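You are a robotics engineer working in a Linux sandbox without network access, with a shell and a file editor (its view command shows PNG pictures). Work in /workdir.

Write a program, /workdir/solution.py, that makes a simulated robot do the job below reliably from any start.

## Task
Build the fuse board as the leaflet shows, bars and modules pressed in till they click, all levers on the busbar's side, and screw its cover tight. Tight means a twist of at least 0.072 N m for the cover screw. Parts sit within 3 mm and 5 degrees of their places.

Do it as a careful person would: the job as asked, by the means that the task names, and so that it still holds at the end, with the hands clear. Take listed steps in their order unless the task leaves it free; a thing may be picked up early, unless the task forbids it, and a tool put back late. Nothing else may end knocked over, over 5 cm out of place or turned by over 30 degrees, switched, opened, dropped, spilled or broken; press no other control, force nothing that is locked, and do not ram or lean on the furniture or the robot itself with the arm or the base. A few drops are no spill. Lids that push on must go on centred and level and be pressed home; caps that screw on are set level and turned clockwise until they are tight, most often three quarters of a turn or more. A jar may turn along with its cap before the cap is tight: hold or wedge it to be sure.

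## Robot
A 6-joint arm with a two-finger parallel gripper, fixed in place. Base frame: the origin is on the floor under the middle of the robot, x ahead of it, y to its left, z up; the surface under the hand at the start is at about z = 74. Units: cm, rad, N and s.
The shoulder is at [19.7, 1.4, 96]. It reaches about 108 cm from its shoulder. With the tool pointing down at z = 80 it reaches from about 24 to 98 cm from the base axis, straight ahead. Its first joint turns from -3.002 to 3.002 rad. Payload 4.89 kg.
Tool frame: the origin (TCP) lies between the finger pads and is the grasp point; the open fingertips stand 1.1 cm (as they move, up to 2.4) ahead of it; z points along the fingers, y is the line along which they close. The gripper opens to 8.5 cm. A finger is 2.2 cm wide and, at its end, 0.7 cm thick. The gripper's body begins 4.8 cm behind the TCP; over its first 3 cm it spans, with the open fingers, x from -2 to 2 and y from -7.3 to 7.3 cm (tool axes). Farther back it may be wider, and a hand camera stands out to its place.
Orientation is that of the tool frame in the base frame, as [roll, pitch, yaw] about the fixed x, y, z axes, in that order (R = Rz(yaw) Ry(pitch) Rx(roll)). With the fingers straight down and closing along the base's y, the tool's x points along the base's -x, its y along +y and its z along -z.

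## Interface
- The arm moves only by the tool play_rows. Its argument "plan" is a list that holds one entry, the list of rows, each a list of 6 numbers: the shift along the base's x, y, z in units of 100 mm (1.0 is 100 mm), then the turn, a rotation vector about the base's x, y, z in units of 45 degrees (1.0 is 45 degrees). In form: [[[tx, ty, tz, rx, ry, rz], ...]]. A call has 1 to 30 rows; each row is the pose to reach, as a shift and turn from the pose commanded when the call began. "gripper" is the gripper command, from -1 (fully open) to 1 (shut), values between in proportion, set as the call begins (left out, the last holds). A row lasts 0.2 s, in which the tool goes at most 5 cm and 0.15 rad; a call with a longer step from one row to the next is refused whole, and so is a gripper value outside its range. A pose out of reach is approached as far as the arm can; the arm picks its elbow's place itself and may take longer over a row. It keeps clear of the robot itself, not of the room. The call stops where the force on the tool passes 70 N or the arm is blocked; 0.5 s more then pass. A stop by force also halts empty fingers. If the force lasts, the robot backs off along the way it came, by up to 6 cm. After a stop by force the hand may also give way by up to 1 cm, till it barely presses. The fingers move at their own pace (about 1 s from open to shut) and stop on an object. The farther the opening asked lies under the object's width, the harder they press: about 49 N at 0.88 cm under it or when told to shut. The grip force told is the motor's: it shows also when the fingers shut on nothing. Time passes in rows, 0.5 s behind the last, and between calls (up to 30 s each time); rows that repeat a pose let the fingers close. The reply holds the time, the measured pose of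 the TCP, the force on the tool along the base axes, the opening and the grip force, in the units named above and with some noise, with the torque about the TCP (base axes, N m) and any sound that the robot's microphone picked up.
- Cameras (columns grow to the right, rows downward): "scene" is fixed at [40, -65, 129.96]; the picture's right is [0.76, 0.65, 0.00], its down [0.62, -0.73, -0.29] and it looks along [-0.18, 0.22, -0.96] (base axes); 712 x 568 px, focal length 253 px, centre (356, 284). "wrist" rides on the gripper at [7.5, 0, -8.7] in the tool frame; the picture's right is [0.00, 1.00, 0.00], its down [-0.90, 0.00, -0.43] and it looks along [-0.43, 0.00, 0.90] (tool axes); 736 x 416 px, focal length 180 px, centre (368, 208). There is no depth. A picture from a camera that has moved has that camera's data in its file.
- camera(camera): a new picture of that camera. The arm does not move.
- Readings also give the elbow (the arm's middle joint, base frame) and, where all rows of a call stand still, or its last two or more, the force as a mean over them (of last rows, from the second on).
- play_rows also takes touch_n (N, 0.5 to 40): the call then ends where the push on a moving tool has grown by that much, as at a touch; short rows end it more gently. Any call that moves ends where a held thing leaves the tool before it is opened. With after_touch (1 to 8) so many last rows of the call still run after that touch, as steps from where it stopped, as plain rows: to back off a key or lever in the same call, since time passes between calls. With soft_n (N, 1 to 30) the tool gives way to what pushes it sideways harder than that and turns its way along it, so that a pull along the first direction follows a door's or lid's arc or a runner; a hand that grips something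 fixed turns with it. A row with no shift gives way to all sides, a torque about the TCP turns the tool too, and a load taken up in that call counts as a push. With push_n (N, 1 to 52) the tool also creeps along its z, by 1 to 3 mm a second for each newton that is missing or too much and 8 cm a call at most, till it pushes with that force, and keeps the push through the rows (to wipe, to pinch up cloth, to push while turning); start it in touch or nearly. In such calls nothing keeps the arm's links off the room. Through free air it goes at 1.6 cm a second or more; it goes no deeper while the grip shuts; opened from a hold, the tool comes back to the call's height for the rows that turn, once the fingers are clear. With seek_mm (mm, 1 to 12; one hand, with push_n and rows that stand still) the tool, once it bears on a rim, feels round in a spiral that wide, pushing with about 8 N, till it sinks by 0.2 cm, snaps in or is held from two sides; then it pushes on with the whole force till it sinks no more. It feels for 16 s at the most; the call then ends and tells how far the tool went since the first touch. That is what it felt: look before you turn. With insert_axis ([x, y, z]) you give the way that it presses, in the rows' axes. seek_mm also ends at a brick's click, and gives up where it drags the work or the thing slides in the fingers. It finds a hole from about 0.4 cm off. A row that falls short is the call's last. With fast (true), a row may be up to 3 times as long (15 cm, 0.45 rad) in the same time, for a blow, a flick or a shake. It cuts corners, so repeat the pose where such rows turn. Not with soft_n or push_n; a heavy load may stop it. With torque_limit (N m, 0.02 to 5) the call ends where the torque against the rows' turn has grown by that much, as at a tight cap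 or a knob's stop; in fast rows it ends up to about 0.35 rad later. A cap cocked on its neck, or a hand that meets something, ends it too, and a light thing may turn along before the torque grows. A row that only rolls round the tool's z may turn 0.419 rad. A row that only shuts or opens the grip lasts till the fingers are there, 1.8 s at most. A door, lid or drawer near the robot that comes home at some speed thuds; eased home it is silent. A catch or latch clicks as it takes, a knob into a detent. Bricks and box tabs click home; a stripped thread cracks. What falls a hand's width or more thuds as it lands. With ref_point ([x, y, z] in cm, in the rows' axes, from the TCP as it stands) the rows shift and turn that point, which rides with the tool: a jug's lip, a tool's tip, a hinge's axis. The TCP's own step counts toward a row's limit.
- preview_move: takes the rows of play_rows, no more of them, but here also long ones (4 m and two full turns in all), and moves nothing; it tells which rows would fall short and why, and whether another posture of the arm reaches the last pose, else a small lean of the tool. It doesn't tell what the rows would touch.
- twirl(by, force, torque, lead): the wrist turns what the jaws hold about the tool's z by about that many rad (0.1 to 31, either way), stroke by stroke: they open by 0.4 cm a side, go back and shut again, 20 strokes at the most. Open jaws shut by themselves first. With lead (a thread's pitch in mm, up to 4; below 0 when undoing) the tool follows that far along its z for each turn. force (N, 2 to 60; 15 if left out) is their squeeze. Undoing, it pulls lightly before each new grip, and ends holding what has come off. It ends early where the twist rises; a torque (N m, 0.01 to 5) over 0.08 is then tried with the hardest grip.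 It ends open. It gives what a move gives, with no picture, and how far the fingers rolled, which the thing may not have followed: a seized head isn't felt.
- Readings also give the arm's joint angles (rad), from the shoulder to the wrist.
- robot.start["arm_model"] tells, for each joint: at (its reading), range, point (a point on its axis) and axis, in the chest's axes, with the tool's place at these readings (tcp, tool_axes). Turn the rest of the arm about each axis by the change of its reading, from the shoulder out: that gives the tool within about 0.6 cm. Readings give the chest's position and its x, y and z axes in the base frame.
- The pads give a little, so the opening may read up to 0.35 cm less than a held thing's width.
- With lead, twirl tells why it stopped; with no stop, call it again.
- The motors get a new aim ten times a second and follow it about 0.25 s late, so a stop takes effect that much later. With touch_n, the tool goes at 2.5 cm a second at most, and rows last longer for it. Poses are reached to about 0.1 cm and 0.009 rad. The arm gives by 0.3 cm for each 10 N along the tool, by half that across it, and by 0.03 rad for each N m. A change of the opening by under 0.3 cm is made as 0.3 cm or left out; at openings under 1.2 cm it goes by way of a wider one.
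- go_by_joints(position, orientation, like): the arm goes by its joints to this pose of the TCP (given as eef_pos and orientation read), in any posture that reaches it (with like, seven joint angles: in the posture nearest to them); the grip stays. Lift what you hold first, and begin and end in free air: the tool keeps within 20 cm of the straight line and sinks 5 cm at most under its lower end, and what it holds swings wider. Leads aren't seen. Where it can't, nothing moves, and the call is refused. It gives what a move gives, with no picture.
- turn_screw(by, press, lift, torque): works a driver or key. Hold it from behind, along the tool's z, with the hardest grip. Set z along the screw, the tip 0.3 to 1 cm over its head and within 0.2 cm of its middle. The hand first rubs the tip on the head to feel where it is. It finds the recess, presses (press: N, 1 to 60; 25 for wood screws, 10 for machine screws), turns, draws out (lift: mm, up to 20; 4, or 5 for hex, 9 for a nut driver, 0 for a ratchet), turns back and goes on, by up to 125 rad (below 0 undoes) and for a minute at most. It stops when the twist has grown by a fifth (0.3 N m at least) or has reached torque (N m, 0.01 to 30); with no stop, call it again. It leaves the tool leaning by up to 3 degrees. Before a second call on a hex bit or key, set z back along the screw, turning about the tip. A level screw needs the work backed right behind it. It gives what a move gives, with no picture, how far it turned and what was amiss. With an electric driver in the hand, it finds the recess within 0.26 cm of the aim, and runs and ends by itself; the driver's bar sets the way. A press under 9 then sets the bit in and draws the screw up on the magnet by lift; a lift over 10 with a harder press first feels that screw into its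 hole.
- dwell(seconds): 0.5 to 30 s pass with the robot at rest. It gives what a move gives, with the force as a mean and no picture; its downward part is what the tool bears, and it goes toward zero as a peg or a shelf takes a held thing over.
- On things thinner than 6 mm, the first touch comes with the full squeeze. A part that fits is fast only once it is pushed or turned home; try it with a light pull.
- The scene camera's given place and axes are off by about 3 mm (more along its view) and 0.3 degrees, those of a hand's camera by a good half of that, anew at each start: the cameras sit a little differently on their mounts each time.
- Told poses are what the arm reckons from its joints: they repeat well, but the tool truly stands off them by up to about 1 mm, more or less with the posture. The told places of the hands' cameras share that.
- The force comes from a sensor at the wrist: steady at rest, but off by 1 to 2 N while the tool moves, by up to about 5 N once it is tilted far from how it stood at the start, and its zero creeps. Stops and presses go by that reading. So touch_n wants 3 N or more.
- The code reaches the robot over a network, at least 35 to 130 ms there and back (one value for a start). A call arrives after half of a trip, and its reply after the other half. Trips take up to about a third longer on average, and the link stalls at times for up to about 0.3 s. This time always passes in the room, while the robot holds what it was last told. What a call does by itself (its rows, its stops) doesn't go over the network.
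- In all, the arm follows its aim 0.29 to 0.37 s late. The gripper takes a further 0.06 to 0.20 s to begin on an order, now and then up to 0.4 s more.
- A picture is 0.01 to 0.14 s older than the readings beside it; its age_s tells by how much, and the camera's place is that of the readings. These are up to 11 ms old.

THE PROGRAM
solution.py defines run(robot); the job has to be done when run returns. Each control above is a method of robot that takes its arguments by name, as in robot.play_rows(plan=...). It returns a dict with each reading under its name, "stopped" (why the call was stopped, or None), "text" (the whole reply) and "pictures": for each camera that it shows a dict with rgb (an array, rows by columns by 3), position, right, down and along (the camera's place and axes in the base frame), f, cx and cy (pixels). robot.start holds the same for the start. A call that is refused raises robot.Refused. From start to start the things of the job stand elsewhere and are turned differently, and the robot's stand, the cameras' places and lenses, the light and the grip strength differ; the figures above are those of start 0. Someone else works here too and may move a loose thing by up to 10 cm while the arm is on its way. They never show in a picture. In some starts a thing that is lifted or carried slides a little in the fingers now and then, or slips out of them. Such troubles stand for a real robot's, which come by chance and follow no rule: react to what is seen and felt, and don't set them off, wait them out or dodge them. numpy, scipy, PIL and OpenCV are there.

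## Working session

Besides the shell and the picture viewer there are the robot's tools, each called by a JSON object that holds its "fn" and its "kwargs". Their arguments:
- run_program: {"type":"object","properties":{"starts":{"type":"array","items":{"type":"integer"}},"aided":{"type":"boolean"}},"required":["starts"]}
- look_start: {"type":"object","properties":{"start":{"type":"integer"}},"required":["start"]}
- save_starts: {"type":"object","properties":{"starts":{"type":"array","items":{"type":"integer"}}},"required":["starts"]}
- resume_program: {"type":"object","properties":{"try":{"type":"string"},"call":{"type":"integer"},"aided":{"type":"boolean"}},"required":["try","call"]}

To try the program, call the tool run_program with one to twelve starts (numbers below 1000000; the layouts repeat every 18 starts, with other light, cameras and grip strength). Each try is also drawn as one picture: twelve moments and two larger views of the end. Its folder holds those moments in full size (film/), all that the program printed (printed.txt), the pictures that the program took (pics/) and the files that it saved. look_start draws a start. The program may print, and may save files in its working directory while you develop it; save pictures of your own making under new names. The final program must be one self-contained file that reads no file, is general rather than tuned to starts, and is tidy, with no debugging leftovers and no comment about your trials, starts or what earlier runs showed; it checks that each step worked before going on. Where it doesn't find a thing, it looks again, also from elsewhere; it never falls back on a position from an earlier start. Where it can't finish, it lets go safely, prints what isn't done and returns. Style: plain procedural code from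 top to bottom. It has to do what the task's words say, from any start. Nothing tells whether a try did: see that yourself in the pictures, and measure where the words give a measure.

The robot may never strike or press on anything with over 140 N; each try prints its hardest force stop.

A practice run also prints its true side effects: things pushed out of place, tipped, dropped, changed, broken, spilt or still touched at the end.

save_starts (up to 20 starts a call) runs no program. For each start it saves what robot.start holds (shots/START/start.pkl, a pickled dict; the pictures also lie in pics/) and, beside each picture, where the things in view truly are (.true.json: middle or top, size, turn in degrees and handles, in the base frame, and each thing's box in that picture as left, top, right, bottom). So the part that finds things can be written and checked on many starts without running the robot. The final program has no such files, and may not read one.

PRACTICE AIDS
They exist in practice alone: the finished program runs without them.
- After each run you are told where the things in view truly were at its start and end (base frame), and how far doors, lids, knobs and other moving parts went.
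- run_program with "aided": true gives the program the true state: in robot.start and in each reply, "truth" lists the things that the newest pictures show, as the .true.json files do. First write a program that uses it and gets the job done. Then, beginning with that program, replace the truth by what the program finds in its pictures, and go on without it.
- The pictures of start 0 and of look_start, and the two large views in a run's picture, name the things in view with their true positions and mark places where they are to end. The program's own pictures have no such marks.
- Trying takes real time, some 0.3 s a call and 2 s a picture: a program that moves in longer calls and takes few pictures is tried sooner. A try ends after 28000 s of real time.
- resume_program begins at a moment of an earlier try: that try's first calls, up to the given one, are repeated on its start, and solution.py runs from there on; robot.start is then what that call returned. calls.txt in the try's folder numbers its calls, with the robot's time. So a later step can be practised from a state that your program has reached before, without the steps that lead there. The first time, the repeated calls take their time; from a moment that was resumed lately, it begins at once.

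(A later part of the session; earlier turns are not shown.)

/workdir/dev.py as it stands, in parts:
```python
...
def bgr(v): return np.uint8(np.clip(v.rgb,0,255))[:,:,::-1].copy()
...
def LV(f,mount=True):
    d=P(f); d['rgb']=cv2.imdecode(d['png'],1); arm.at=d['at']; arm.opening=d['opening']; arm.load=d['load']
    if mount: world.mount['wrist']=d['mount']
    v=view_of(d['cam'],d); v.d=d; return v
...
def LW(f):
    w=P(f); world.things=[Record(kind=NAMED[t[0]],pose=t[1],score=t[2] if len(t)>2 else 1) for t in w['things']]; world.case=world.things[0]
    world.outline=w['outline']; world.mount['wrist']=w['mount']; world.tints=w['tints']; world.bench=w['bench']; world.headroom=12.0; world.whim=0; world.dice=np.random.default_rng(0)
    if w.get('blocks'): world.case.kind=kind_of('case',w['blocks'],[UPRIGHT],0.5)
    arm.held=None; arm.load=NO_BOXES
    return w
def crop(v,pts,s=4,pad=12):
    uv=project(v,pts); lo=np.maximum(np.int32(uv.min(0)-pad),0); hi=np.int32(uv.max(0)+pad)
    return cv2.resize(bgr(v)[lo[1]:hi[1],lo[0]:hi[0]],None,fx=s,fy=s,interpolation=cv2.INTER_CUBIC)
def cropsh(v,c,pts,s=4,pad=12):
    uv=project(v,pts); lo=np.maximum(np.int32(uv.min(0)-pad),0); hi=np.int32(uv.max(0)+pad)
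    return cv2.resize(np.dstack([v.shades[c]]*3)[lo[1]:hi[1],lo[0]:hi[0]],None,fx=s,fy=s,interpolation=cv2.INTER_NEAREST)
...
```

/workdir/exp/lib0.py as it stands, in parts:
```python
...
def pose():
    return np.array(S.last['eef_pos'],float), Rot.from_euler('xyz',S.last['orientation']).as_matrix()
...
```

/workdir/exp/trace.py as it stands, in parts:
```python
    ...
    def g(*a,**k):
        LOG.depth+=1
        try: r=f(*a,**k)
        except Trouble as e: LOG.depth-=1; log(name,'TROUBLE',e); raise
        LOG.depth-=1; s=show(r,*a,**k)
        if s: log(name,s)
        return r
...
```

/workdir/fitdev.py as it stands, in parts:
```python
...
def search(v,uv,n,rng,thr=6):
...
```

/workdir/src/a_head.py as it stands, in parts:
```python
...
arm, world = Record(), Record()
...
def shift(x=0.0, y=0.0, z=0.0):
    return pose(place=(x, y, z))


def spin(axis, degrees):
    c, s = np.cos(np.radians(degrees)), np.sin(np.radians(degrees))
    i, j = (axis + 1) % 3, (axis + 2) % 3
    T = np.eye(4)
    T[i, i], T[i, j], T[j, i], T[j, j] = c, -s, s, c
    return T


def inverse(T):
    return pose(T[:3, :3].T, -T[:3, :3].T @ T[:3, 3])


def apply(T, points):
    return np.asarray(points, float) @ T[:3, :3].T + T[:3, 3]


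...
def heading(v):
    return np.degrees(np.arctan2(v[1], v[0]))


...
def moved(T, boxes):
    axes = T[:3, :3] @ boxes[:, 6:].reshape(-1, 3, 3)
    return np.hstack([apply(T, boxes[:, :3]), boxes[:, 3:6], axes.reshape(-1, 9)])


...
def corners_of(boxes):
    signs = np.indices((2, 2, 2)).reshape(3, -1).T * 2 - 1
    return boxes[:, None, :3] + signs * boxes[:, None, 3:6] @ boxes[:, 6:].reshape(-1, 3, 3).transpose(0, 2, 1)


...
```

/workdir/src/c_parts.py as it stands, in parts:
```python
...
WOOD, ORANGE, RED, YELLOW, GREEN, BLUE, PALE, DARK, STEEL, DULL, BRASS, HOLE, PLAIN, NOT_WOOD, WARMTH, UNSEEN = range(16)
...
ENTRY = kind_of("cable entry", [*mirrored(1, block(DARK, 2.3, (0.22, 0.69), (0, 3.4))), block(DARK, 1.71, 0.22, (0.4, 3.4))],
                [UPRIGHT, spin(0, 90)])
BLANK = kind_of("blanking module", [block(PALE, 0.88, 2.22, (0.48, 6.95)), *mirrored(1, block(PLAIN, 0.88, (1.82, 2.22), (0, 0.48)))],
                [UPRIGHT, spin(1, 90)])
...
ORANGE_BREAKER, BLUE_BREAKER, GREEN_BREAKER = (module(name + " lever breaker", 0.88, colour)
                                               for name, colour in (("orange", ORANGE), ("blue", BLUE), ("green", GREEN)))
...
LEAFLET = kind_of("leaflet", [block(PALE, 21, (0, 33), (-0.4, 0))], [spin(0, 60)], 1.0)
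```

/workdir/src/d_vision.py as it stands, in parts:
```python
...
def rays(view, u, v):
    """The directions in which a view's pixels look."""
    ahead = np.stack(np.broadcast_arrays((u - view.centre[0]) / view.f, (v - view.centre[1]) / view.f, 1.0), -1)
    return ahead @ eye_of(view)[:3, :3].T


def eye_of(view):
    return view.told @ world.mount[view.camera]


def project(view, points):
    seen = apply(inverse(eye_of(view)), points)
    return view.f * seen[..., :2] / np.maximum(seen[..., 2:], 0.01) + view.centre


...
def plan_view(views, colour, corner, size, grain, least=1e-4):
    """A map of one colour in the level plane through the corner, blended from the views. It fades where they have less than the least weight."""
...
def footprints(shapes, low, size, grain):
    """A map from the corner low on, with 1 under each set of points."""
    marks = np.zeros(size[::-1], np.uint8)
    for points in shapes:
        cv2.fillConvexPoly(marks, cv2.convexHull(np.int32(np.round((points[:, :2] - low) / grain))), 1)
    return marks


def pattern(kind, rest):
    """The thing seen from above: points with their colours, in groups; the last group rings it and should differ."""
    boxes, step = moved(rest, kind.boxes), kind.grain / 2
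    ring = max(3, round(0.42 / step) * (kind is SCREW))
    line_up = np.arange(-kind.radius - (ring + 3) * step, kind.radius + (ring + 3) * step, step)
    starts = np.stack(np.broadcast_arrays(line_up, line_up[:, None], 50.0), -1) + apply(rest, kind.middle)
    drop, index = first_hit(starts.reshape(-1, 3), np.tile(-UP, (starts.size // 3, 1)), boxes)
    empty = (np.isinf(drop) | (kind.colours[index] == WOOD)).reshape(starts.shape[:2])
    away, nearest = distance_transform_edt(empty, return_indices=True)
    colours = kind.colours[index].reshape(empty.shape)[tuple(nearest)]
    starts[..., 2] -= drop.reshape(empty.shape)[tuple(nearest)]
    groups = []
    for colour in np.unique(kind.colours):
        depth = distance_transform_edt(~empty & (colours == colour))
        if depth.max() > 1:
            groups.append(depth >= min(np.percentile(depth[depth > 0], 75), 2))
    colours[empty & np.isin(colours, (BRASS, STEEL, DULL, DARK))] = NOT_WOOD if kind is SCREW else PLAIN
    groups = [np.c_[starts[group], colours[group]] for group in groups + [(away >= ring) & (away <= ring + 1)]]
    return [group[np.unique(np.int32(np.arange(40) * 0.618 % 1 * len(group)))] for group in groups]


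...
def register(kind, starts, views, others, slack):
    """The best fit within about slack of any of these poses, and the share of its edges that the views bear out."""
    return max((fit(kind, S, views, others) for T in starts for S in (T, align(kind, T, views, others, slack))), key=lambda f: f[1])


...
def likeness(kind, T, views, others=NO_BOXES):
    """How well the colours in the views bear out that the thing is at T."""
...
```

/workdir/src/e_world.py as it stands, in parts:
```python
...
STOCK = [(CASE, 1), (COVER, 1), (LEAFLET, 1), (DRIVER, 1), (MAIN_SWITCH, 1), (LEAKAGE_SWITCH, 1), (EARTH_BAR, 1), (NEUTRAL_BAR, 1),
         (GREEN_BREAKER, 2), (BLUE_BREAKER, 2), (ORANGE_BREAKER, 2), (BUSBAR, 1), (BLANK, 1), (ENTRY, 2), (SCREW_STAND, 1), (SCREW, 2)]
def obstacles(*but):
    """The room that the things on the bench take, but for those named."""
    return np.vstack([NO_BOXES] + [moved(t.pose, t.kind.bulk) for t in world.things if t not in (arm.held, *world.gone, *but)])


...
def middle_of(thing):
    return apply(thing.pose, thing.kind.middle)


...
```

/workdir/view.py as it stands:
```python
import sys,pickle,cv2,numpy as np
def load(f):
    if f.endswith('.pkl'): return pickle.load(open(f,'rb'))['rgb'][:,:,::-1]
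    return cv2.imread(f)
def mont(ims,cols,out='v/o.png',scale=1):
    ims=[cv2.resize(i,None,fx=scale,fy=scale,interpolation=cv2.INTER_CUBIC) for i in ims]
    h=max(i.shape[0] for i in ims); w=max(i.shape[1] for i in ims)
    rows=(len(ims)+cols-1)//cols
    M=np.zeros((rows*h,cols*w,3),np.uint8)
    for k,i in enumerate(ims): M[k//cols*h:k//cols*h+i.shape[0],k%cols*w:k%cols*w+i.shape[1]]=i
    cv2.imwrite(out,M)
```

```bash
cd /workdir && cat > t130.py <<'E'
from dev import *
dr='runs/055_start171'
w=LW(sorted(glob.glob(dr+'/state_0*'))[0]); arm.base=w['base']
ims=[]
for n in (19,38,75):
    v=LV(f'{dr}/view_{n:03d}.pkl')
    pts=np.array([[56,-16,74],[70,-16,74],[70,2,74],[56,2,74.]])
    c=crop(v,pts,2,5); ims.append(cv2.resize(c,(400,int(400*c.shape[0]/c.shape[1]))))
    c=cropsh(v,PALE,pts,2,5); ims.append(cv2.resize(c,(400,int(400*c.shape[0]/c.shape[1]))))
v=LV(f'{dr}/view_077.pkl'); ims.append(cv2.resize(bgr(v),(400,226)))
H=max(i.shape[0] for i in ims); ims=[np.pad(i,((0,H-i.shape[0]),(0,0),(0,0))) for i in ims]
cv2.imwrite('v/a.png',np.vstack([np.hstack(ims[:4]),np.hstack(ims[4:]+[0*ims[0]])]))
print([(t.kind.name,middle_of(t).round(1).tolist()) for t in world.things if np.linalg.norm(middle_of(t)-(63,-7,74))<20])
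E
python t130.py
```

```text
[('screwdriver', [77.2, -7.4, 75.1]), ('cable entry', [52.8, -23.8, 75.7]), ('cable entry', [60.1, -26.3, 75.7]), ('screw stand', [74.1, -2.8, 74.6]), ('screw', [57.9, -18.2, 74.3]), ('screw', [74.6, 5.6, 74.3])]
```

View /workdir/v/a.png

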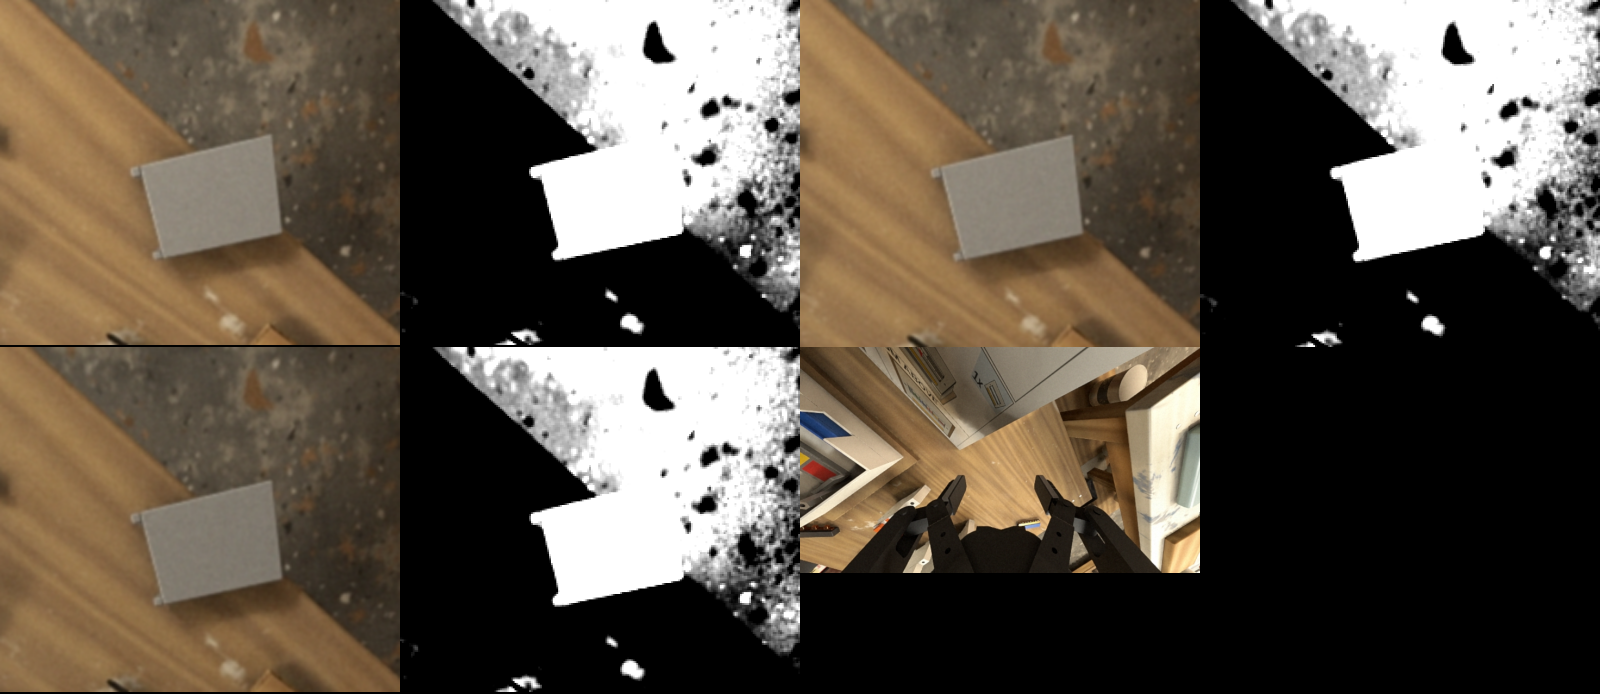

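```bash
cd /workdir && cat > t130.py <<'E'
from dev import *
import dev
dr='runs/055_start171'
w=LW(sorted(glob.glob(dr+'/state_0*'))[0]); arm.base=w['base']
world.things=[t for t in world.things if t.kind is not BLANK]
for n in (19,38,75):
    v=LV(f'{dr}/view_{n:03d}.pkl'); place=np.array([62.9,-7.2,74]); o=obstacles()
    for rest in BLANK.rests:
        for T in search(BLANK,rest,[v],place[:2]-3,place[:2]+3,7,o):
            S,sh=register(BLANK,[T],[v],o,0.625); print(n,'cand',apply(T,BLANK.middle).round(1),round(heading(T[:3,1])),round(sh,2),round(likeness(BLANK,S,[v],o),2))
    for yaw in (98,8,188,278):
        S,sh=register(BLANK,[shift(62.9,-7.2,74)@spin(2,yaw)@BLANK.rests[1]],[v],o,0.625); print(n,'true',yaw,apply(S,BLANK.middle).round(1),round(sh,2),round(likeness(BLANK,S,[v],o),2))
L=[t for t in world.things if t.kind is LEAFLET][0]
ims=[]
for n,p in ((77,(71.37,-80.04,74)),(207,None)):
    v=LV(f'{dr}/view_{n:03d}.pkl'); im=bgr(v)
    for u in project(v,apply(L.pose,LEAFLET.points)): cv2.circle(im,tuple(np.int32(u)),1,(255,0,255),-1)
    if p:
        for u in project(v,apply(shift(*p)@spin(2,35.8),BLANK.points)): cv2.circle(im,tuple(np.int32(u)),1,(0,255,0),-1)
    ims.append(im)
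cv2.imwrite('v/a.png',np.hstack(ims))
print(L.pose.round(2), world.outline)
E
python t130.py; grep -n "blanking" runs/055_start171/log.txt | grep "confirm" | grep True | cut -c1-140 | head -20
```

```text
19 cand [63.4 -7.2 77.5] -90 0.23 0.58
19 cand [63.4 -7.2 77.5] -95 0.23 0.52
19 cand [63.2 -8.4 77.5] -175 0.2 0.53
19 cand [63.2 -5.2 77.5] -80 0.26 0.37
19 cand [63.2 -4.7 77.5] -95 0.1 0.4
19 cand [59.9 -6.7 77.5] 80 0.28 0.3
19 cand [59.9 -6.7 77.5] 95 0.32 0.25
19 cand [ 63.2 -10.   74.9] 10 0.27 0.58
19 cand [65.2 -8.  74.9] 90 0.14 0.34
19 cand [64.6 -6.4 74.9] 80 0.16 0.3
19 cand [64.9 -5.2 74.9] 105 0.14 0.24
19 cand [59.9 -8.  74.9] 0 0.12 0.21
19 cand [ 61.1 -10.2  74.9] -100 0.14 0.21
19 true 98 [62.8 -7.2 74.9] 0.82 0.77
19 true 8 [63.6 -8.  74.9] 0.31 0.39
19 true 188 [63.6 -7.9 74.9] 0.25 0.1
19 true 278 [62.7 -6.8 74.9] 0.79 0.5
38 cand [63.4 -7.2 77.5] -95 0.24 0.58
38 cand [63.4 -7.2 77.5] -90 0.24 0.52
38 cand [63.2 -8.4 77.5] -175 0.2 0.53
38 cand [63.2 -4.9 77.5] -80 0.17 0.43
38 cand [62.2 -8.4 77.5] 85 0.22 0.38
38 cand [63.2 -4.9 77.5] -95 0.14 0.48
38 cand [59.9 -6.7 77.5] 85 0.3 0.29
38 cand [63.2 -9.7 74.9] 10 0.33 0.58
38 cand [64.4 -8.2 74.9] 90 0.22 0.59
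38 cand [64.6 -6.4 74.9] 80 0.13 0.34
38 cand [64.9 -5.2 74.9] 105 0.13 0.23
38 cand [59.9 -8.  74.9] 0 0.17 0.18
38 true 98 [62.8 -7.2 74.9] 0.81 0.79
38 true 8 [63.6 -8.  74.9] 0.34 0.39
38 true 188 [63.6 -7.9 74.9] 0.27 0.1
38 true 278 [62.7 -6.8 74.9] 0.74 0.5
75 cand [63.4 -7.2 77.5] -90 0.3 0.53
75 cand [63.4 -7.2 77.5] -95 0.3 0.53
75 cand [63.2 -8.4 77.5] -175 0.24 0.6
75 cand [63.2 -4.9 77.5] -80 0.21 0.4
75 cand [63.2 -4.7 77.5] -95 0.14 0.48
75 cand [59.9 -6.7 77.5] 80 0.26 0.28
75 cand [59.9 -6.7 77.5] 95 0.28 0.32
75 cand [ 63.2 -10.   74.9] 10 0.34 0.59
75 cand [65.2 -8.  74.9] 90 0.14 0.39
75 cand [64.6 -6.4 74.9] 80 0.15 0.27
75 cand [64.9 -4.9 74.9] 110 0.09 0.35
75 cand [59.9 -8.  74.9] 0 0.11 0.23
75 cand [59.9 -5.4 74.9] -35 0.22 0.25
75 true 98 [62.7 -7.2 74.9] 0.83 0.79
75 true 8 [63.6 -7.9 74.9] 0.37 0.39
75 true 188 [63.5 -7.9 74.9] 0.23 0.1
75 true 278 [62.7 -6.7 74.9] 0.72 0.7
[[ -0.69   0.36  -0.63  77.34]
 [ -0.72  -0.35   0.6  -55.53]
 [  0.     0.87   0.5   74.2 ]
 [  0.     0.     0.     1.  ]] [[   0.32314575  -66.478035  ]
 [  49.82062    -115.97551   ]
 [ 134.67343     -31.122698  ]
 [  85.17596      18.374777  ]]
49: 157      confirm blanking module True view 77 [ 71.37 -80.04  74.  ] yaw 35.8 up [0. 0. 1.] 
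78: 221      confirm blanking module True view 91 [ 74.29 -84.88  74.88] yaw -58.5 up [-1.  0.  0.] 
357: 950      confirm blanking module True view 210 [ 67.95 -75.75  74.  ] yaw 31.0 up [0. 0. 1.] 
375: 962      confirm blanking module True view 215 [ 71.79 -79.54  74.  ] yaw 40.1 up [0. 0. 1.] 
389: 967    confirm blanking module True view 217 [ 72.64 -80.41  74.  ] yaw 41.2 up [0. 0. 1.] 
408: 979      confirm blanking module True view 222 [ 72.87 -80.33  74.88] yaw -53.2 up [-1.  0.  0.] 
429: 993      confirm blanking module True view 228 [ 77.4  -84.36  74.  ] yaw 44.6 up [0. 0. 1.] 
448:1005      confirm blanking module True view 233 [ 75.52 -82.42  74.  ] yaw 44.5 up [0. 0. 1.] 
465:1016      confirm blanking module True view 237 [ 70.8 -77.9  74. ] yaw 42.3 up [0. 0. 1.] 
482:1026      confirm blanking module True view 241 [ 67.7  -74.3   74.88] yaw -58.7 up [-1.  0.  0.] 
```

View /workdir/v/a.png

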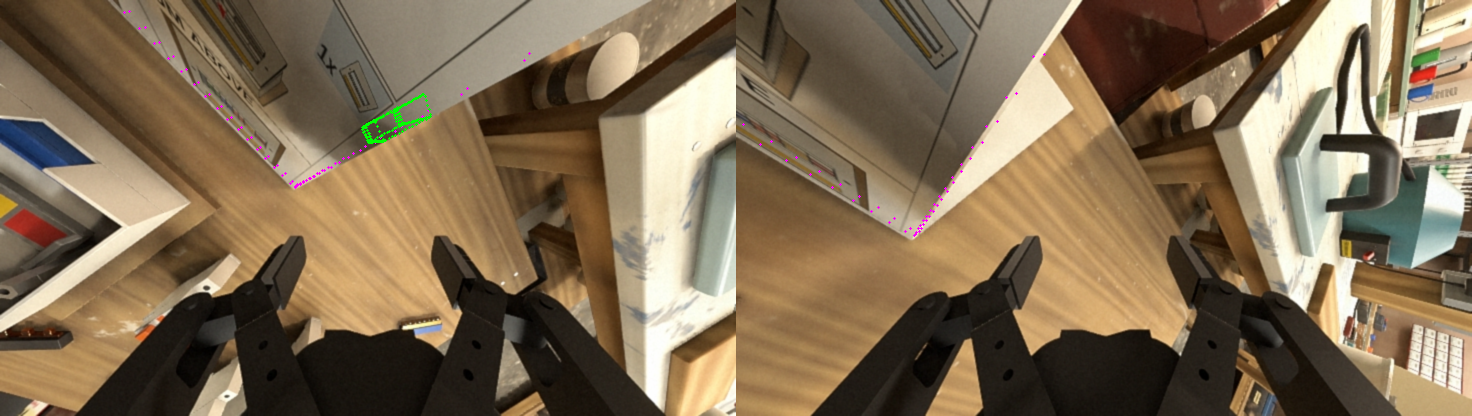

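```bash
cd /workdir && cat > t130.py <<'E'
from dev import *
import dev
dr='runs/055_start171'
w=LW(sorted(glob.glob(dr+'/state_0*'))[0]); arm.base=w['base']
world.things=[t for t in world.things if t.kind is not BLANK]
v=LV(f'{dr}/view_019.pkl'); place=np.array([62.9,-7.2,74]); o=obstacles()
low=place[:2]-3; size=(24,24)
print(cv2.dilate(footprints([world.outline],low,size,.25),None,iterations=4)[::2,::2])
for t in world.things:
    f=footprints(corners_of(moved(t.pose,t.kind.bulk)),low,size,.25)
    if f.any(): print(t.kind.name,f[::2,::2])
print([ (len(g),np.unique(g[:,2].round(2)),np.unique(g[:,3])) for g in pattern(BLANK,BLANK.rests[1])])
print(world.bench)
E
python t130.py
```

```text
[[1 1 1 1 1 1 1 1 1 1 1 1]
 [1 1 1 1 1 1 1 1 1 1 1 1]
 [1 1 1 1 1 1 1 1 1 1 1 1]
 [1 1 1 1 1 1 1 1 1 1 1 1]
 [1 1 1 1 1 1 1 1 1 1 1 1]
 [1 1 1 1 1 1 1 1 1 1 1 1]
 [1 1 1 1 1 1 1 1 1 1 1 1]
 [1 1 1 1 1 1 1 1 1 1 1 1]
 [1 1 1 1 1 1 1 1 1 1 1 1]
 [1 1 1 1 1 1 1 1 1 1 1 1]
 [1 1 1 1 1 1 1 1 1 1 1 1]
 [0 1 1 1 1 1 1 1 1 1 1 1]]
[(40, array([1.76]), array([6.])), (28, array([1.76]), array([12.])), (40, array([1.76]), array([ 6., 12.]))]
74.0
```

```bash
cd /workdir && cat > t130.py <<'E'
from dev import *
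import dev
dr='runs/055_start171'
w=LW(sorted(glob.glob(dr+'/state_0*'))[0]); arm.base=w['base']
world.things=[t for t in world.things if t.kind is not BLANK]
v=LV(f'{dr}/view_019.pkl'); place=np.array([62.9,-7.2,74]); o=obstacles()
S,sh=register(BLANK,[shift(62.9,-7.2,74)@spin(2,98)@BLANK.rests[1]],[v],o,0.625)
low=place[:2]-9
ims=[]
for c in (PALE,PLAIN):
    m=plan_view([v],c,np.r_[low,75.75],(72,72),.25,0.05); im=cv2.resize(np.dstack([np.uint8(m*255)]*3),None,fx=6,fy=6,interpolation=cv2.INTER_NEAREST)
    for k,g in enumerate(pattern(BLANK,BLANK.rests[1])):
        p=apply(shift(62.8,-7.2)@spin(2,98),g[:,:3])
        for q in p: cv2.circle(im,tuple(np.int32((q[:2]-low)/.25*6+3)),2,[(0,0,255),(0,255,0),(255,0,0)][k],-1)
    ims.append(im)
cv2.imwrite('v/a.png',np.hstack(ims)); print(S.round(2), heading(S[:3,1]))
E
python t130.py
```

```text
[[ -0.    -1.    -0.08  63.06]
 [  0.    -0.08   1.   -10.7 ]
 [ -1.     0.     0.    74.88]
 [  0.     0.     0.     1.  ]] -175.12450055137936
```

View /workdir/v/a.png

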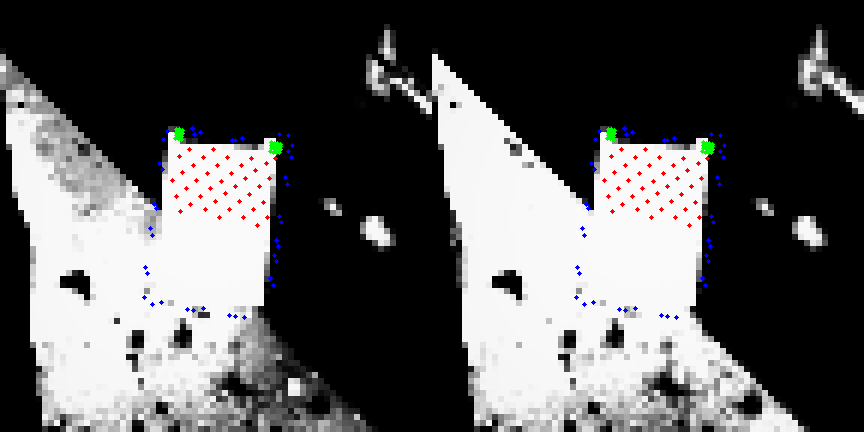

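```bash
cd /workdir && cat > t130.py <<'E'
from dev import *
for K in (BLANK,ENTRY,BLUE_BREAKER):
  for r in K.rests:
    print(K.name,[(len(g),g[:,:2].min(0).round(1).tolist(),g[:,:2].max(0).round(1).tolist()) for g in pattern(K,r)])
E
python t130.py; grep -n "def first_hit" -A16 src/a_head.py
```

```text
blanking module [(40, [-0.7, -2.1], [-0.1, 2.0]), (40, [-1.3, -2.7], [1.3, 2.7])]
blanking module [(40, [-2.8, -2.1], [0.0, 2.0]), (28, [-3.5, -2.2], [-3.1, 2.2]), (40, [-3.8, -2.7], [3.9, 2.7])]
cable entry [(40, [-2.1, -0.4], [2.1, 0.6]), (40, [-2.7, -1.1], [2.6, 1.2])]
cable entry [(40, [-2.1, -1.6], [2.1, 1.6]), (40, [-2.7, -2.2], [2.7, 2.2])]
blue lever breaker [(40, [-0.6, -1.3], [0.4, 0.7]), (40, [-0.7, -4.0], [0.7, 3.8]), (40, [-1.3, -4.6], [1.3, 4.5])]
blue lever breaker [(28, [3.3, -1.3], [3.7, -0.6]), (40, [-3.7, -4.0], [2.3, 3.8]), (40, [-4.3, -4.6], [4.3, 4.5])]
blue lever breaker [(28, [-3.7, -1.3], [-3.3, -0.6]), (40, [-2.8, -4.0], [3.5, 3.8]), (40, [-3.8, -4.6], [4.3, 4.5])]
134:def first_hit(starts, ways, boxes, skin=0.0):
135-    """For each ray, after how many lengths of its way it enters a box, and which box that is."""
136-    if not len(boxes):
137-        return np.full(len(ways), np.inf), np.zeros(len(ways), int)
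138-    axes = boxes[:, 6:].reshape(-1, 3, 3).transpose(0, 2, 1)
139-    start = (axes @ np.atleast_2d(starts).T - axes @ boxes[:, :3, None]).astype(np.float32)
140-    pace = 1 / ((axes @ ways.T).astype(np.float32) + np.float32(1e-9))
141-    middle, spread = -start * pace, (boxes[:, 3:6, None] + skin).astype(np.float32) * abs(pace)
142-    enter, leave = (middle - spread).max(1), (middle + spread).min(1)
143-    enter[(enter >= leave) | (leave <= 0)] = np.inf
144-    return enter.min(0), enter.argmin(0)
```

```bash
cd /workdir && cat > t130.py <<'E'
from dev import *
import dev,re
from scipy.spatial import cKDTree
s=re.search(r'^def pattern.*?(?=\n\n\n)',dev.src,re.S|re.M)[0]
exec(s.replace("[group[np.unique(np.int32(np.arange(40) * 0.618 % 1 * len(group)))] for group in groups]","groups").replace('def pattern','def full'),dev.__dict__)
G=[]
for K,_ in STOCK:
    for r in K.rests:
        for yaw in (0,0.5,17,45,90,133):
            for k,g in enumerate(dev.full(K,spin(2,yaw)@r)):
                if len(g)>80: G.append((K.name,yaw,k,g))
def bad(g,idx):
    d=cKDTree(g[idx,:2]).query(g[:,:2])[0]; return np.sqrt((d**2).mean())
rng=np.random.default_rng(0)
ref=[np.mean([bad(g,rng.permutation(len(g))[:40]) for _ in range(8)]) for *_,g in G]
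for m in (0.618,0.4142,0.7549,0.5698,0.382,0.3028):
    r=np.array([bad(g,np.unique(np.int32(np.arange(40)*m%1*len(g))))/q for (*_,g),q in zip(G,ref)])
    print(m,r.mean().round(2),[(G[i][:3],r[i].round(2)) for i in np.argsort(-r)[:4]])
r=np.array([bad(g,np.random.default_rng(0).permutation(len(g))[:40])/q for (*_,g),q in zip(G,ref)]); print('rand',r.mean(),r.max())
dr='runs/055_start171'
w=LW(sorted(glob.glob(dr+'/state_0*'))[0]); arm.base=w['base']
L=[t for t in world.things if t.kind is LEAFLET][0]
v=LV(f'{dr}/view_207.pkl')
for px in ((337,107),(178,238)):
    d=rays(v,np.array(float(px[0])),np.array(float(px[1]))); e=eye_of(v)[:3,3]; p=e+d*(74.2-e[2])/d[2]
    print(apply(inverse(L.pose@spin(0,-60)),p).round(1))
E
python t130.py; grep -n "misses" src/*.py; cat src/z_run.py
```

```text
0.618 0.91 [(('blanking module', 0, 0), np.float64(3.0)), (('cable entry', 90, 0), np.float64(2.29)), (('screw', 90, 2), np.float64(2.12)), (('cover', 0, 1), np.float64(1.84))]
0.4142 0.87 [(('green lever breaker', 133, 2), np.float64(2.61)), (('blue lever breaker', 133, 2), np.float64(2.59)), (('orange lever breaker', 133, 2), np.float64(2.51)), (('green lever breaker', 45, 2), np.float64(1.94))]
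0.7549 0.97 [(('blanking module', 0.5, 1), np.float64(3.91)), (('cable entry', 90, 1), np.float64(3.52)), (('busbar', 45, 2), np.float64(2.07)), (('cover', 45, 2), np.float64(2.0))]
0.5698 1.0 [(('case', 0, 3), np.float64(2.44)), (('case', 0, 6), np.float64(2.0)), (('main switch', 90, 1), np.float64(1.89)), (('earth leakage switch', 90, 1), np.float64(1.87))]
0.382 0.91 [(('blanking module', 0, 0), np.float64(2.43)), (('screw', 90, 2), np.float64(2.05)), (('cable entry', 90, 0), np.float64(2.05)), (('cover', 0, 1), np.float64(1.8))]
0.3028 0.89 [(('case', 45, 6), np.float64(2.68)), (('blanking module', 0.5, 0), np.float64(2.38)), (('busbar', 0, 1), np.float64(2.11)), (('busbar', 133, 2), np.float64(1.81))]
rand 1.0092160494679259 2.1365505689461513
[21.  19.2  0. ]
[21.1 -0.1  0. ]
src/ee_stray.py:226:    if sum(np.linalg.norm(place - miss) < 0.5 * kind.radius for miss in world.misses) > 1:
src/ee_stray.py:299:    world.things, world.views, world.misses = world.things + [thing] * bool(found), [], world.misses * bool(found)
src/g_moves.py:133:        world.misses, world.gone = world.misses + [middle_of(thing)], world.gone + [thing]
src/h_fit.py:6:    """A part's place in the case, the turns about it that are as good, and how much higher the part rests when it misses its seat.
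src/z_run.py:27:    world.misses = []


# ---------------------------------------------------------------- the whole job

ATTEMPTS = 10


def begin(robot):
    arm.robot, arm.heard, arm.barred = robot, "", []
    hold(None, None)
    list_grasps()
    arm.base = np.array(robot.start["chest position"]) + 6 * np.array(robot.start["chest axes"][0])
    note(robot.start)
    arm.aim = arm.at
    world.bench, world.headroom, world.things, world.gone, world.album, world.home = 74.0, 20.0, [], [], [], None
    world.whim, world.dice, world.screw_shift = 0.0, np.random.default_rng(0), 0.08
    world.mount = {"wrist": np.eye(4), "scene": np.eye(4)}
    world.tints = {"wrist": [], "scene": []}
    world.views = [view_of(camera, picture) for camera, picture in robot.start["pictures"].items()]
    swing = np.degrees(-1.5 - joints_for(arm.at)[0])
    if swing > 0:
        play([swung(arm.aim, arm.base, a) for a in np.linspace(0, swing, int(swing / 3) + 2)[1:]])


def persist(job, *details):
    """Does a job, trying again in a slightly different way after each trouble. Returns whether it got done."""
    world.misses = []
    for attempt in range(ATTEMPTS + 1):
        world.whim = min(0.3 * attempt, 2)
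        try:
            if attempt:
                recover()
            if attempt < ATTEMPTS:
                job(*details)
                return True
        except Trouble as trouble:
            print(f"Trouble: {trouble}.")
    return False


def run(robot):
    begin(robot)
    jobs = [("finding the parts", survey)]
    for step in STEPS:
        name = f"fitting the {step.kind.name}"
        jobs += [(name, picture_case), (name, set_screw if step.kind is SCREW else install, step)]
    name = "tightening the screws"
    jobs += [(name, picture_case), (name, tighten, STEPS[-2:]), ("putting the screwdriver back", put_back)]
    while jobs and persist(*jobs[0][1:]):
        del jobs[0]
    if jobs:
        print("Not done: " + ", ".join(dict.fromkeys(name for name, *_ in jobs)) + ".")
    else:
        print("The fuse board is built, its cover is screwed tight, and the screwdriver is back in its place.")
```

```bash
cd /workdir && cat src/h_fit.py src/i_screw.py
```

```text
# ---------------------------------------------------------------- fitting the parts

def step_of(kind, place, turns, rim, clicks=True, beside=0.0):
    """A part's place in the case, the turns about it that are as good, and how much higher the part rests when it misses its seat.
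    Down to the height beside, it keeps a little off its neighbour."""
    return Record(kind=kind, site=shift(*place), turns=turns, rim=rim, clicks=clicks, beside=beside)


EITHER_WAY = (0, 180)
COVER_TOP, SCREW_X = 7.7, 11.7
STEPS = [step_of(BUSBAR, (-1.8, -6.42, 3.25), EITHER_WAY, 0.45),
         step_of(NEUTRAL_BAR, (5.6, 6.6, 3.25), EITHER_WAY, 0.45),
         step_of(EARTH_BAR, (-5.6, 6.6, 3.25), EITHER_WAY, 0.45),
         *[step_of(ENTRY, (x, 9.865, 4.0), EITHER_WAY, 2.9, clicks=False) for x in (6, -6)],
         *[step_of(kind, (x, 0, 2.5), [0], 0.54, beside=1.2) for kind, x in (
             (MAIN_SWITCH, 8.12), (LEAKAGE_SWITCH, 4.53), (ORANGE_BREAKER, 1.85), (ORANGE_BREAKER, 0.05), (BLUE_BREAKER, -1.75),
             (BLUE_BREAKER, -3.55), (GREEN_BREAKER, -5.35), (GREEN_BREAKER, -7.15))],
         step_of(BLANK, (-9.0, 0, 2.5), EITHER_WAY, 0.54, beside=2.6),
         step_of(COVER, (0, 0, 6.6), [0], 0.6, clicks=False),
         *[step_of(SCREW, (x, 0, COVER_TOP + 1.0), range(0, 360, 15), 0.6, clicks=False) for x in (SCREW_X, -SCREW_X)]]
TAPS = sorted(((0.13 * (i + j % 2 / 2), 0.11 * j) for i in range(-4, 4) for j in range(-3, 4)), key=lambda o: np.hypot(*o))[:31]


def along_case(T, x, y=0.0):
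    return shift(*world.case.pose[:3, :2] @ (x, y)) @ T


def tap(T, newtons):
    """Takes the held thing over the tool pose T and lowers it till it touches. Gives the height reached."""
    settle(raised(T, arm.aim[2, 3] - T[2, 3]))
    feel(raised(T, -0.6), newtons, 0.1)
    check_hold()
    return height_over(T)


def press(most, depth=0.8):
    """Grips hard and pushes down step by step, till it clicks or the force or the depth is reached, then eases off."""
    set_opening(0, 4)
    start, force = arm.at, arm.force[2]
    while arm.force[2] - force < most and height_over(start) > -depth and not clicked():
        if not play([raised(arm.aim, -0.2)] * 3):
            break
    glide(raised(arm.aim, max(0, height_over(arm.aim) - 0.05)), 0.3)


def clicked():
    return "snap" in arm.heard


def click_in(step, T):
    """Feels for the rim beside the seat, then for a spot where the part sinks under the rim, and presses it there."""
    newtons, start, presses = 9 if step.beside else 4, arm.aim, 0
    for x in (0, -0.1, 0.1, -0.2, 0.2):
        rim = tap(along_case(T, x, 0.5), newtons)
        if rim < step.rim + 0.7:
            break
        glide(raised(arm.aim, start[2, 3] - arm.aim[2, 3]), 0.5)
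    else:
        return False
    for dx, y in dict.fromkeys((dx * (not step.beside), y) for dx, y in TAPS):
        glide(raised(arm.aim, max(rim, step.rim) + 0.35 - height_over(T)), 0.5)
        height = tap(along_case(T, x + dx, y), newtons)
        if height < rim - 0.18:
            press(52)
            presses += 1
        if clicked() or presses == 3:
            break
        rim = max(rim, height) if height < step.rim + 0.3 else rim
    return clicked()


def slide_in(step, T):
    """Feels for a spot where the part sinks into its place, and makes sure that it is all the way down."""
    presses = 0
    if step.kind is not SCREW:
        set_opening(0, 4)
    for x, y in TAPS:
        if 0.12 < tap(along_case(T, x, y), 4) < step.rim and step.kind is not SCREW:
            press(15, height_over(T) + 0.6)
            presses += 1
        if height_over(T) < (-0.18 if step.kind is SCREW else 0.35):
            glide(raised(arm.aim, 0.15 * (step.kind is SCREW)))
            return True
        if presses == 5:
            break
        glide(raised(arm.aim, max(0.3, step.rim - height_over(T))), 0.5)
    return False


def seat(step, T):
    """Lowers the held part towards the tool pose T and brings it home."""
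    start = along_case(T, -0.25 * bool(step.beside))
    settle(raised(start, height_over(T)))
    if feel(raised(start, max(step.beside, step.rim + 1.0))):
        glide(raised(arm.aim, 0.4))
    if not (click_in if step.clicks else slide_in)(step, T):
        raise Trouble(f"the {step.kind.name} did not go into its place")


def head_height(step):
    """Feels with the fingertips how far the screw at this step's hole stands up from the cover. They stop just short of the cover."""
    place = apply(world.case.pose, (step.site[0, 3], 0, COVER_TOP))
    T = tool_down(place + fingertip(NEARLY_SHUT) * UP, heading(arm.base - place))
    set_opening(NEARLY_SHUT)
    travel(raised(T, 2))
    settle(raised(T, 2))
    feel(raised(T, 0.1), 3, 0.08)
    height = height_over(T)
    glide(raised(T, 2), 0.5)
    glide(hover(arm.aim))
    return height


def screw_stands(step):
    return 0.22 < head_height(step) < 1.05


def sits_in(step, thing):
    """Whether a part lies in its seat already, as it may after a fall."""
    sites = [world.case.pose @ step.site @ spin(2, turn) for turn in step.turns]
    return any(distance(thing.pose, T) < 0.35 and degrees_between(thing.pose, T) < 5 for T in sites)


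def carry_in(step, thing):
    """Fetches a part and brings it home in its seat."""
    case = world.case
    transfer = fetch(thing, [case.pose @ step.site @ spin(2, turn) for turn in step.turns], True)
    site = inverse(case.pose) @ transfer.place
    travel(hover(transfer.place @ inverse(arm.grip)))
    view = look()
    check_grip(view)
    if not refit(case, view):
        raise Trouble("the case is no longer where it was seen")
    seat(step, case.pose @ site @ inverse(arm.grip))
    let_go(transfer.release)


def press_in(thing, grasp):
    """Presses home a part that lies in its seat."""
    pinch(thing, grasp)
    press(52)
    if not clicked():
        raise Trouble(f"the {thing.kind.name} did not click")
    let_go(grasp.opening)


def install(step):
    """Puts a part into its place in the case."""
    case, thing = world.case, thing_of(step.kind)
    if world.whim:
        locate(case)
    if world.whim > 0.8 and not astray(thing):
        world.gone.append(thing)
    if step.clicks and sits_in(step, thing) and np.isfinite((grasp := best_pinch(thing, obstacles(thing))).cost):
        press_in(thing, grasp)
    else:
        carry_in(step, thing)
    forget(thing)
    arm.heard = ""
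    blocks = [(colour, bounds + step.site[:3, 3]) for colour, bounds in step.kind.blocks]
    case.kind = kind_of("case", case.kind.blocks + blocks, [UPRIGHT], CASE.grain)


def set_screw(step):
    """Stands a screw in its hole, which may take it out of the fingers. After a trouble, feels first whether one has dropped in."""
    def screws_at_hole():
        return [t for t in world.things if t.kind is SCREW and np.linalg.norm(middle_of(t) - apply(world.case.pose, step.site[:3, 3])) < 2]

    if world.whim:
        locate(world.case)
    if not world.whim or any(abs(t.pose[2, 2]) < 0.5 for t in screws_at_hole()) or not screw_stands(step):
        screw = thing_of(SCREW)
        try:
            carry_in(step, screw)
        except Trouble:
            if arm.held is not screw or still_held() or distance(arm.at @ arm.grip, world.case.pose @ step.site) > 0.7:
                raise
            let_go(1.4)
        forget(screw)
        if not screw_stands(step):
            raise Trouble("the screw does not stand in its hole")
    for screw in screws_at_hole():
        forget(screw)


# ---------------------------------------------------------------- driving the screws

TIGHT = 0.072
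STANDS = [shift(0, y, COVER_TOP) @ spin(2, turn) for y in (6.8, -6.8) for turn in (0, 180)]


def driver_pivot():
    """The point between the pads that the held screwdriver's axis passes through, in the tool frame."""
    return np.array([0, 0, fingertip(arm.width) - 0.9])


def hold_driver(tip):
    """Notes that the held screwdriver's tip is at a place in the tool frame."""
    back = unit(driver_pivot() - tip)
    x = unit(np.cross(arm.grip[:3, 1], back))
    hold(arm.held, pose(np.column_stack([x, np.cross(back, x), back]), tip))


def driver_length():
    """How far from its tip the screwdriver is held."""
    return np.linalg.norm(driver_pivot() - arm.grip[:3, 3])


def driver_lean():
    return np.degrees(np.arctan2(-arm.grip[0, 2], -arm.grip[2, 2]))


def over_cover(x, y):
    """The tool pose that stands the screwdriver upright on a spot of the cover, with the camera on the robot's side."""
    tip = apply(world.case.pose, (x, y, COVER_TOP))
    turn = tool_down(tip, heading(arm.base - tip))[:3, :3]
    turn = Rotation.align_vectors(UP, turn @ arm.grip[:3, 2])[0].as_matrix() @ turn
    return pose(turn, tip - turn @ arm.grip[:3, 3])


def tilts_at(stand):
    """Three poses of the screwdriver with its tip on a spot of the cover, tilted to the robot and to either side."""
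    P = world.case.pose @ stand
    sides = heading(arm.base - P[:3, 3]) - heading(P[:3, 0]) + np.array([100, 0, -100])
    return np.array([P @ spin(2, side) @ spin(1, 15) @ spin(2, -side) for side in sides])


def stand_on_cover(T):
    """Lowers the screwdriver towards the tool pose T till its tip meets the cover."""
    settle(raised(T, 2.7))
    if not feel(raised(T, -2.5), 3, 0.1):
        raise Trouble("the screwdriver did not meet the cover")
    check_hold()


def find_tip(stand):
    """Touches the cover with the screwdriver tilted three ways, which tells where its tip is.
    It may slide in the fingers, so this goes on till a touch repeats."""
    rows = []
    for P in np.tile(tilts_at(stand), (3, 1, 1)):
        stand_on_cover(P @ inverse(arm.grip))
        rows.append(arm.at[2] - (0, 0, 0, P[2, 3]))
        glide(raised(arm.aim, 2.5), 0.5)
        if len(rows) > 3:
            tip = np.linalg.solve(np.array(rows)[-3:, :3], -np.array(rows)[-3:, 3])
            if abs(rows[-4] @ (*tip, 1)) < 0.08:
                break
    hold_driver(tip)


def swivel():
    """Lets the screwdriver turn between the loosened fingers, its tip on the cover, till it is in line with the tool."""
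    grasps = [shift(z=21) @ spin(1, -angle) @ pose(FLIP) for angle in (0, DRIVER_LEAN)]
    stand = min(STANDS, key=lambda S: strain(tilts_at(S)[:, None] @ grasps).sum())
    travel(hover(world.case.pose @ stand @ inverse(arm.grip)))
    if not refit_case([look()]):
        raise Trouble("the case is no longer where it was seen")
    glide(hover(world.case.pose @ stand @ inverse(arm.grip)))
    for _ in range(4):
        find_tip(stand)
        if driver_length() > DRIVER_GRIP + 0.7 + 0.2 * world.whim:
            raise Trouble("the screwdriver is sliding out of the fingers")
        turn, pivot = driver_lean(), pose(place=driver_pivot())
        if abs(turn) < 1.2:
            break
        stand_on_cover(world.case.pose @ stand @ inverse(arm.grip))
        tip = apply(arm.at, arm.grip[:3, 3])
        set_opening(arm.opening - 0.28, 3)
        glide(raised(arm.aim, -0.55), 0.3)
        start = arm.aim
        play([start @ pivot @ spin(1, a) @ inverse(pivot) for a in np.linspace(0, turn, 3 + int(abs(turn) / 2))])
        set_opening(0, 3)
        hold_driver(apply(inverse(arm.at), tip))
        glide(raised(arm.aim, 2.5), 0.5)


def lay_driver():
    """Lowers the screwdriver over its place with the tool as it stood for the pick: the tip lands first, and the handle turns between the pads."""
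    grip = arm.back.grip @ shift(z=DRIVER_GRIP - driver_length())
    T = arm.back.place @ inverse(grip)
    travel(drawn_in(hover(T)))
    if feel(raised(T, 0.2), 6, 0.3):
        set_opening(arm.opening - 0.28, 3)
        feel(raised(T, 0.2), 15, 0.3)
    hold(arm.held, grip)
    lower(arm.back.place, arm.back.release, anyway=True)


def drive(x):
    """Turns one screw till it is tight, with its head down on the cover. Where the tip finds no hold, takes aim anew."""
    for miss in TAPS[:5]:
        swivel()
        T, height = along_case(over_cover(x, 0), *miss), 0.45
        aside, way = over_cover(x / 2, 6), [raised(over_cover(x, 6), 2.5), raised(T, 2.5)]
        travel(raised(aside, 2.5))
        for corner in way:
            glide(corner, 1.0)
        for _ in range(12):
            settle(raised(T, height + 0.95))
            note(arm.robot.turn_screw(by=60, press=10, lift=4, torque=3 * TIGHT))
            arm.aim, height = arm.at, height_over(T)
            reason, idle = arm.reply["stopped"], arm.reply["turned"] < 0.5
            check_hold()
            glide(raised(arm.aim, 0.95), 0.5)
            if reason or idle or height < -0.35:
                break
        for corner in way[::-1]:
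            glide(corner, 1.0)
        stand_on_cover(aside)
        heights = height, height - height_over(aside)
        hold_driver(apply(arm.grip, -height_over(aside) * UP))
        glide(raised(arm.aim, 2.5), 0.5)
        if max(heights) < -0.3:
            raise Trouble("the screwdriver found no screw in the hole")
        if "twist" in str(reason) and min(heights) < 0.35:
            return
    raise Trouble("a screw did not get tight")


def tighten(loose):
    """Takes the screwdriver up, turns it in line with the tool, and drives home the screws that the list names."""
    locate(world.case)
    for _ in range(5):
        if astray(driver := thing_of(DRIVER)):
            rescue(driver)
            locate(driver)
    for step in loose if world.whim else []:
        set_screw(step)
    if loose:
        fetch(thing_of(DRIVER), [raised(world.case.pose @ stand, 3) for stand in STANDS], True)
        while loose:
            drive(loose[0].site[0, 3])
            del loose[0]
        set_back()
        locate(world.case)
    loose += [step for step in STEPS[-2:] if not 0.22 < head_height(step) < 0.47]
    if loose:
        raise Trouble("a screw's head is not down on the cover")


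def put_back():
    """Brings the screwdriver to where it lay at first."""
    driver = thing_of(DRIVER)
    locate(driver)
    for _ in range(3):
        if np.linalg.norm(middle_of(driver) - apply(world.home, DRIVER.middle)) < 2.5 and degrees_between(driver.pose, world.home) < 15:
            return
        transfer = fetch(driver, [world.home], False)
        put(transfer.place, transfer.release)
        locate(driver)
    raise Trouble("the screwdriver does not stay in its place")
```

```bash
cd /workdir && cat > t130.py <<'E'
from dev import *
import dev,re
from scipy.spatial import cKDTree
s=re.search(r'^def pattern.*?(?=\n\n\n)',dev.src,re.S|re.M)[0]
exec(s.replace("[group[np.unique(np.int32(np.arange(40) * 0.618 % 1 * len(group)))] for group in groups]","groups").replace('def pattern','def full'),dev.__dict__)
G=[]
for K,_ in STOCK:
    for r in K.rests:
        for yaw in (0,0.5,17,45,90,133):
            for k,g in enumerate(dev.full(K,spin(2,yaw)@r)):
                if len(g)>80: G.append((K.name,yaw,k,K.grain/2,g))
def bad(g,idx):
    d=cKDTree(g[idx,:2]).query(g[:,:2])[0]; return np.sqrt((d**2).mean())
rng=np.random.default_rng(0)
ref=[np.mean([bad(g,rng.permutation(len(g))[:40]) for _ in range(8)]) for *_,g in G]
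J=np.random.default_rng(0).random(40)
F={'old':lambda g,s:np.unique(np.int32(np.arange(40)*0.618%1*len(g))),'r2':lambda g,s:np.argsort(g[:,:2]@(0.7549,0.5698)/s%1)[:40],'jit':lambda g,s:np.unique(np.int32((np.arange(40)+J)/40*len(g))),
 '.4142':lambda g,s:np.unique(np.int32(np.arange(40)*0.4142%1*len(g)))}
for n,f in F.items():
    r=np.array([bad(g,f(g,s))/q for (*_,s,g),q in zip(G,ref)]); z=np.array([g[1]==0 for g in G])
    print(n,r.mean().round(2),r.max().round(2),'yaw0',r[z].mean().round(2),[(G[i][0],G[i][2],float(r[i].round(2))) for i in np.argsort(-r*z)[:4]])
E
python t130.py; grep -n "head_height\|screw turned" runs/055_start174/log.txt | cut -c1-150 | head -70
```

```text
old 0.91 3.0 yaw0 1.0 [('blanking module', 0, 3.0), ('cover', 1, 1.84), ('blanking module', 1, 1.73), ('blanking module', 0, 1.66)]
r2 0.81 1.73 yaw0 0.85 [('orange lever breaker', 2, 1.41), ('green lever breaker', 2, 1.35), ('blue lever breaker', 2, 1.3), ('case', 6, 1.24)]
jit 0.88 1.58 yaw0 0.87 [('case', 6, 1.32), ('blue lever breaker', 1, 1.19), ('green lever breaker', 1, 1.13), ('main switch', 1, 1.13)]
.4142 0.87 2.61 yaw0 0.84 [('main switch', 2, 1.37), ('screwdriver', 0, 1.27), ('earth leakage switch', 2, 1.27), ('case', 3, 1.22)]
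366: 982    head_height 0.92
390:1047    head_height 0.95
426:1135      screw turned 6.824 twist 0.01 tip [11.07 -0.4   8.26] it turns freely and follows no thread real 2217
436:1171      screw turned 0.524 twist 0.00 tip [11.77  0.17  8.73] None real 2422
437:1176      screw turned 0.873 twist 0.00 tip [11.72  0.13  8.71] None real 2565
438:1181      screw turned 7.679 twist -0.01 tip [11.08 -0.54  8.22] None real 2668
440:1185      screw turned 6.65 twist 0.02 tip [11.03 -0.43  8.23] it turns freely and follows no thread real 2733
456:1233      screw turned 2.618 twist -0.07 tip [11.05  0.26  8.26] None real 2966
458:1238      screw turned 8.744 twist 0.01 tip [11.65  1.16  8.15] it turns freely and follows no thread real 3060
469:1266      screw turned 0.0 twist -0.01 tip [11.68 -0.08  8.46] the bit has found no recess real 3173
479:1297      screw turned 12.619 twist -0.01 tip [11.84  0.18  8.44] None real 3327
480:1302      screw turned 6.126 twist 0.01 tip [11.75  0.22  8.38] None real 3417
481:1305      screw turned 7.697 twist 0.00 tip [11.78  0.21  8.29] None real 3499
483:1308      screw turned 3.508 twist 0.01 tip [11.82  0.19  7.77] the twist has grown real 3558
494:1337      screw turned 15.411 twist -0.03 tip [-11.71  -0.16   8.57] None real 3711
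495:1341      screw turned 13.666 twist -0.04 tip [-11.73  -0.13   8.43] None real 3778
497:1344      screw turned 8.762 twist -0.22 tip [-11.52  -0.03   7.78] the twist has grown real 3835
505:1373    head_height 0.48
507:1380    head_height 0.49
515:1391      head_height 0.48
520:1399      head_height 0.48
543:1453      screw turned 1.1 twist 0.02 tip [11.82  0.15  7.77] the twist has grown real 4116
555:1483      screw turned 1.082 twist 0.01 tip [-11.55  -0.18   7.81] the twist has grown real 4247
563:1511    head_height 0.47
565:1517    head_height 0.47
573:1528      head_height 0.47
578:1536      head_height 0.50
607:1612      screw turned 0.035 twist -0.02 tip [11.8   0.13  7.79] the twist has grown real 4606
619:1646      screw turned 1.344 twist 0.02 tip [-11.6   -0.12   7.8 ] the twist has grown real 4748
627:1675    head_height 0.47
629:1681    head_height 0.45
637:1692      head_height 0.47
665:1771      screw turned 0.698 twist 0.01 tip [11.8   0.    8.47] None real 5150
667:1774      screw turned 0.035 twist 0.02 tip [11.75  0.17  7.76] the twist has grown real 5200
675:1802    head_height 0.49
677:1808    head_height 0.47
685:1819      head_height 0.49
690:1827      head_height 0.46
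713:1880      screw turned 0.035 twist -0.01 tip [11.8   0.26  7.79] the twist has grown real 5536
725:1914      screw turned 0.035 twist 0.00 tip [-11.57  -0.09   7.81] the twist has grown real 5662
733:1945    head_height 0.46
735:1951    head_height 0.46
```

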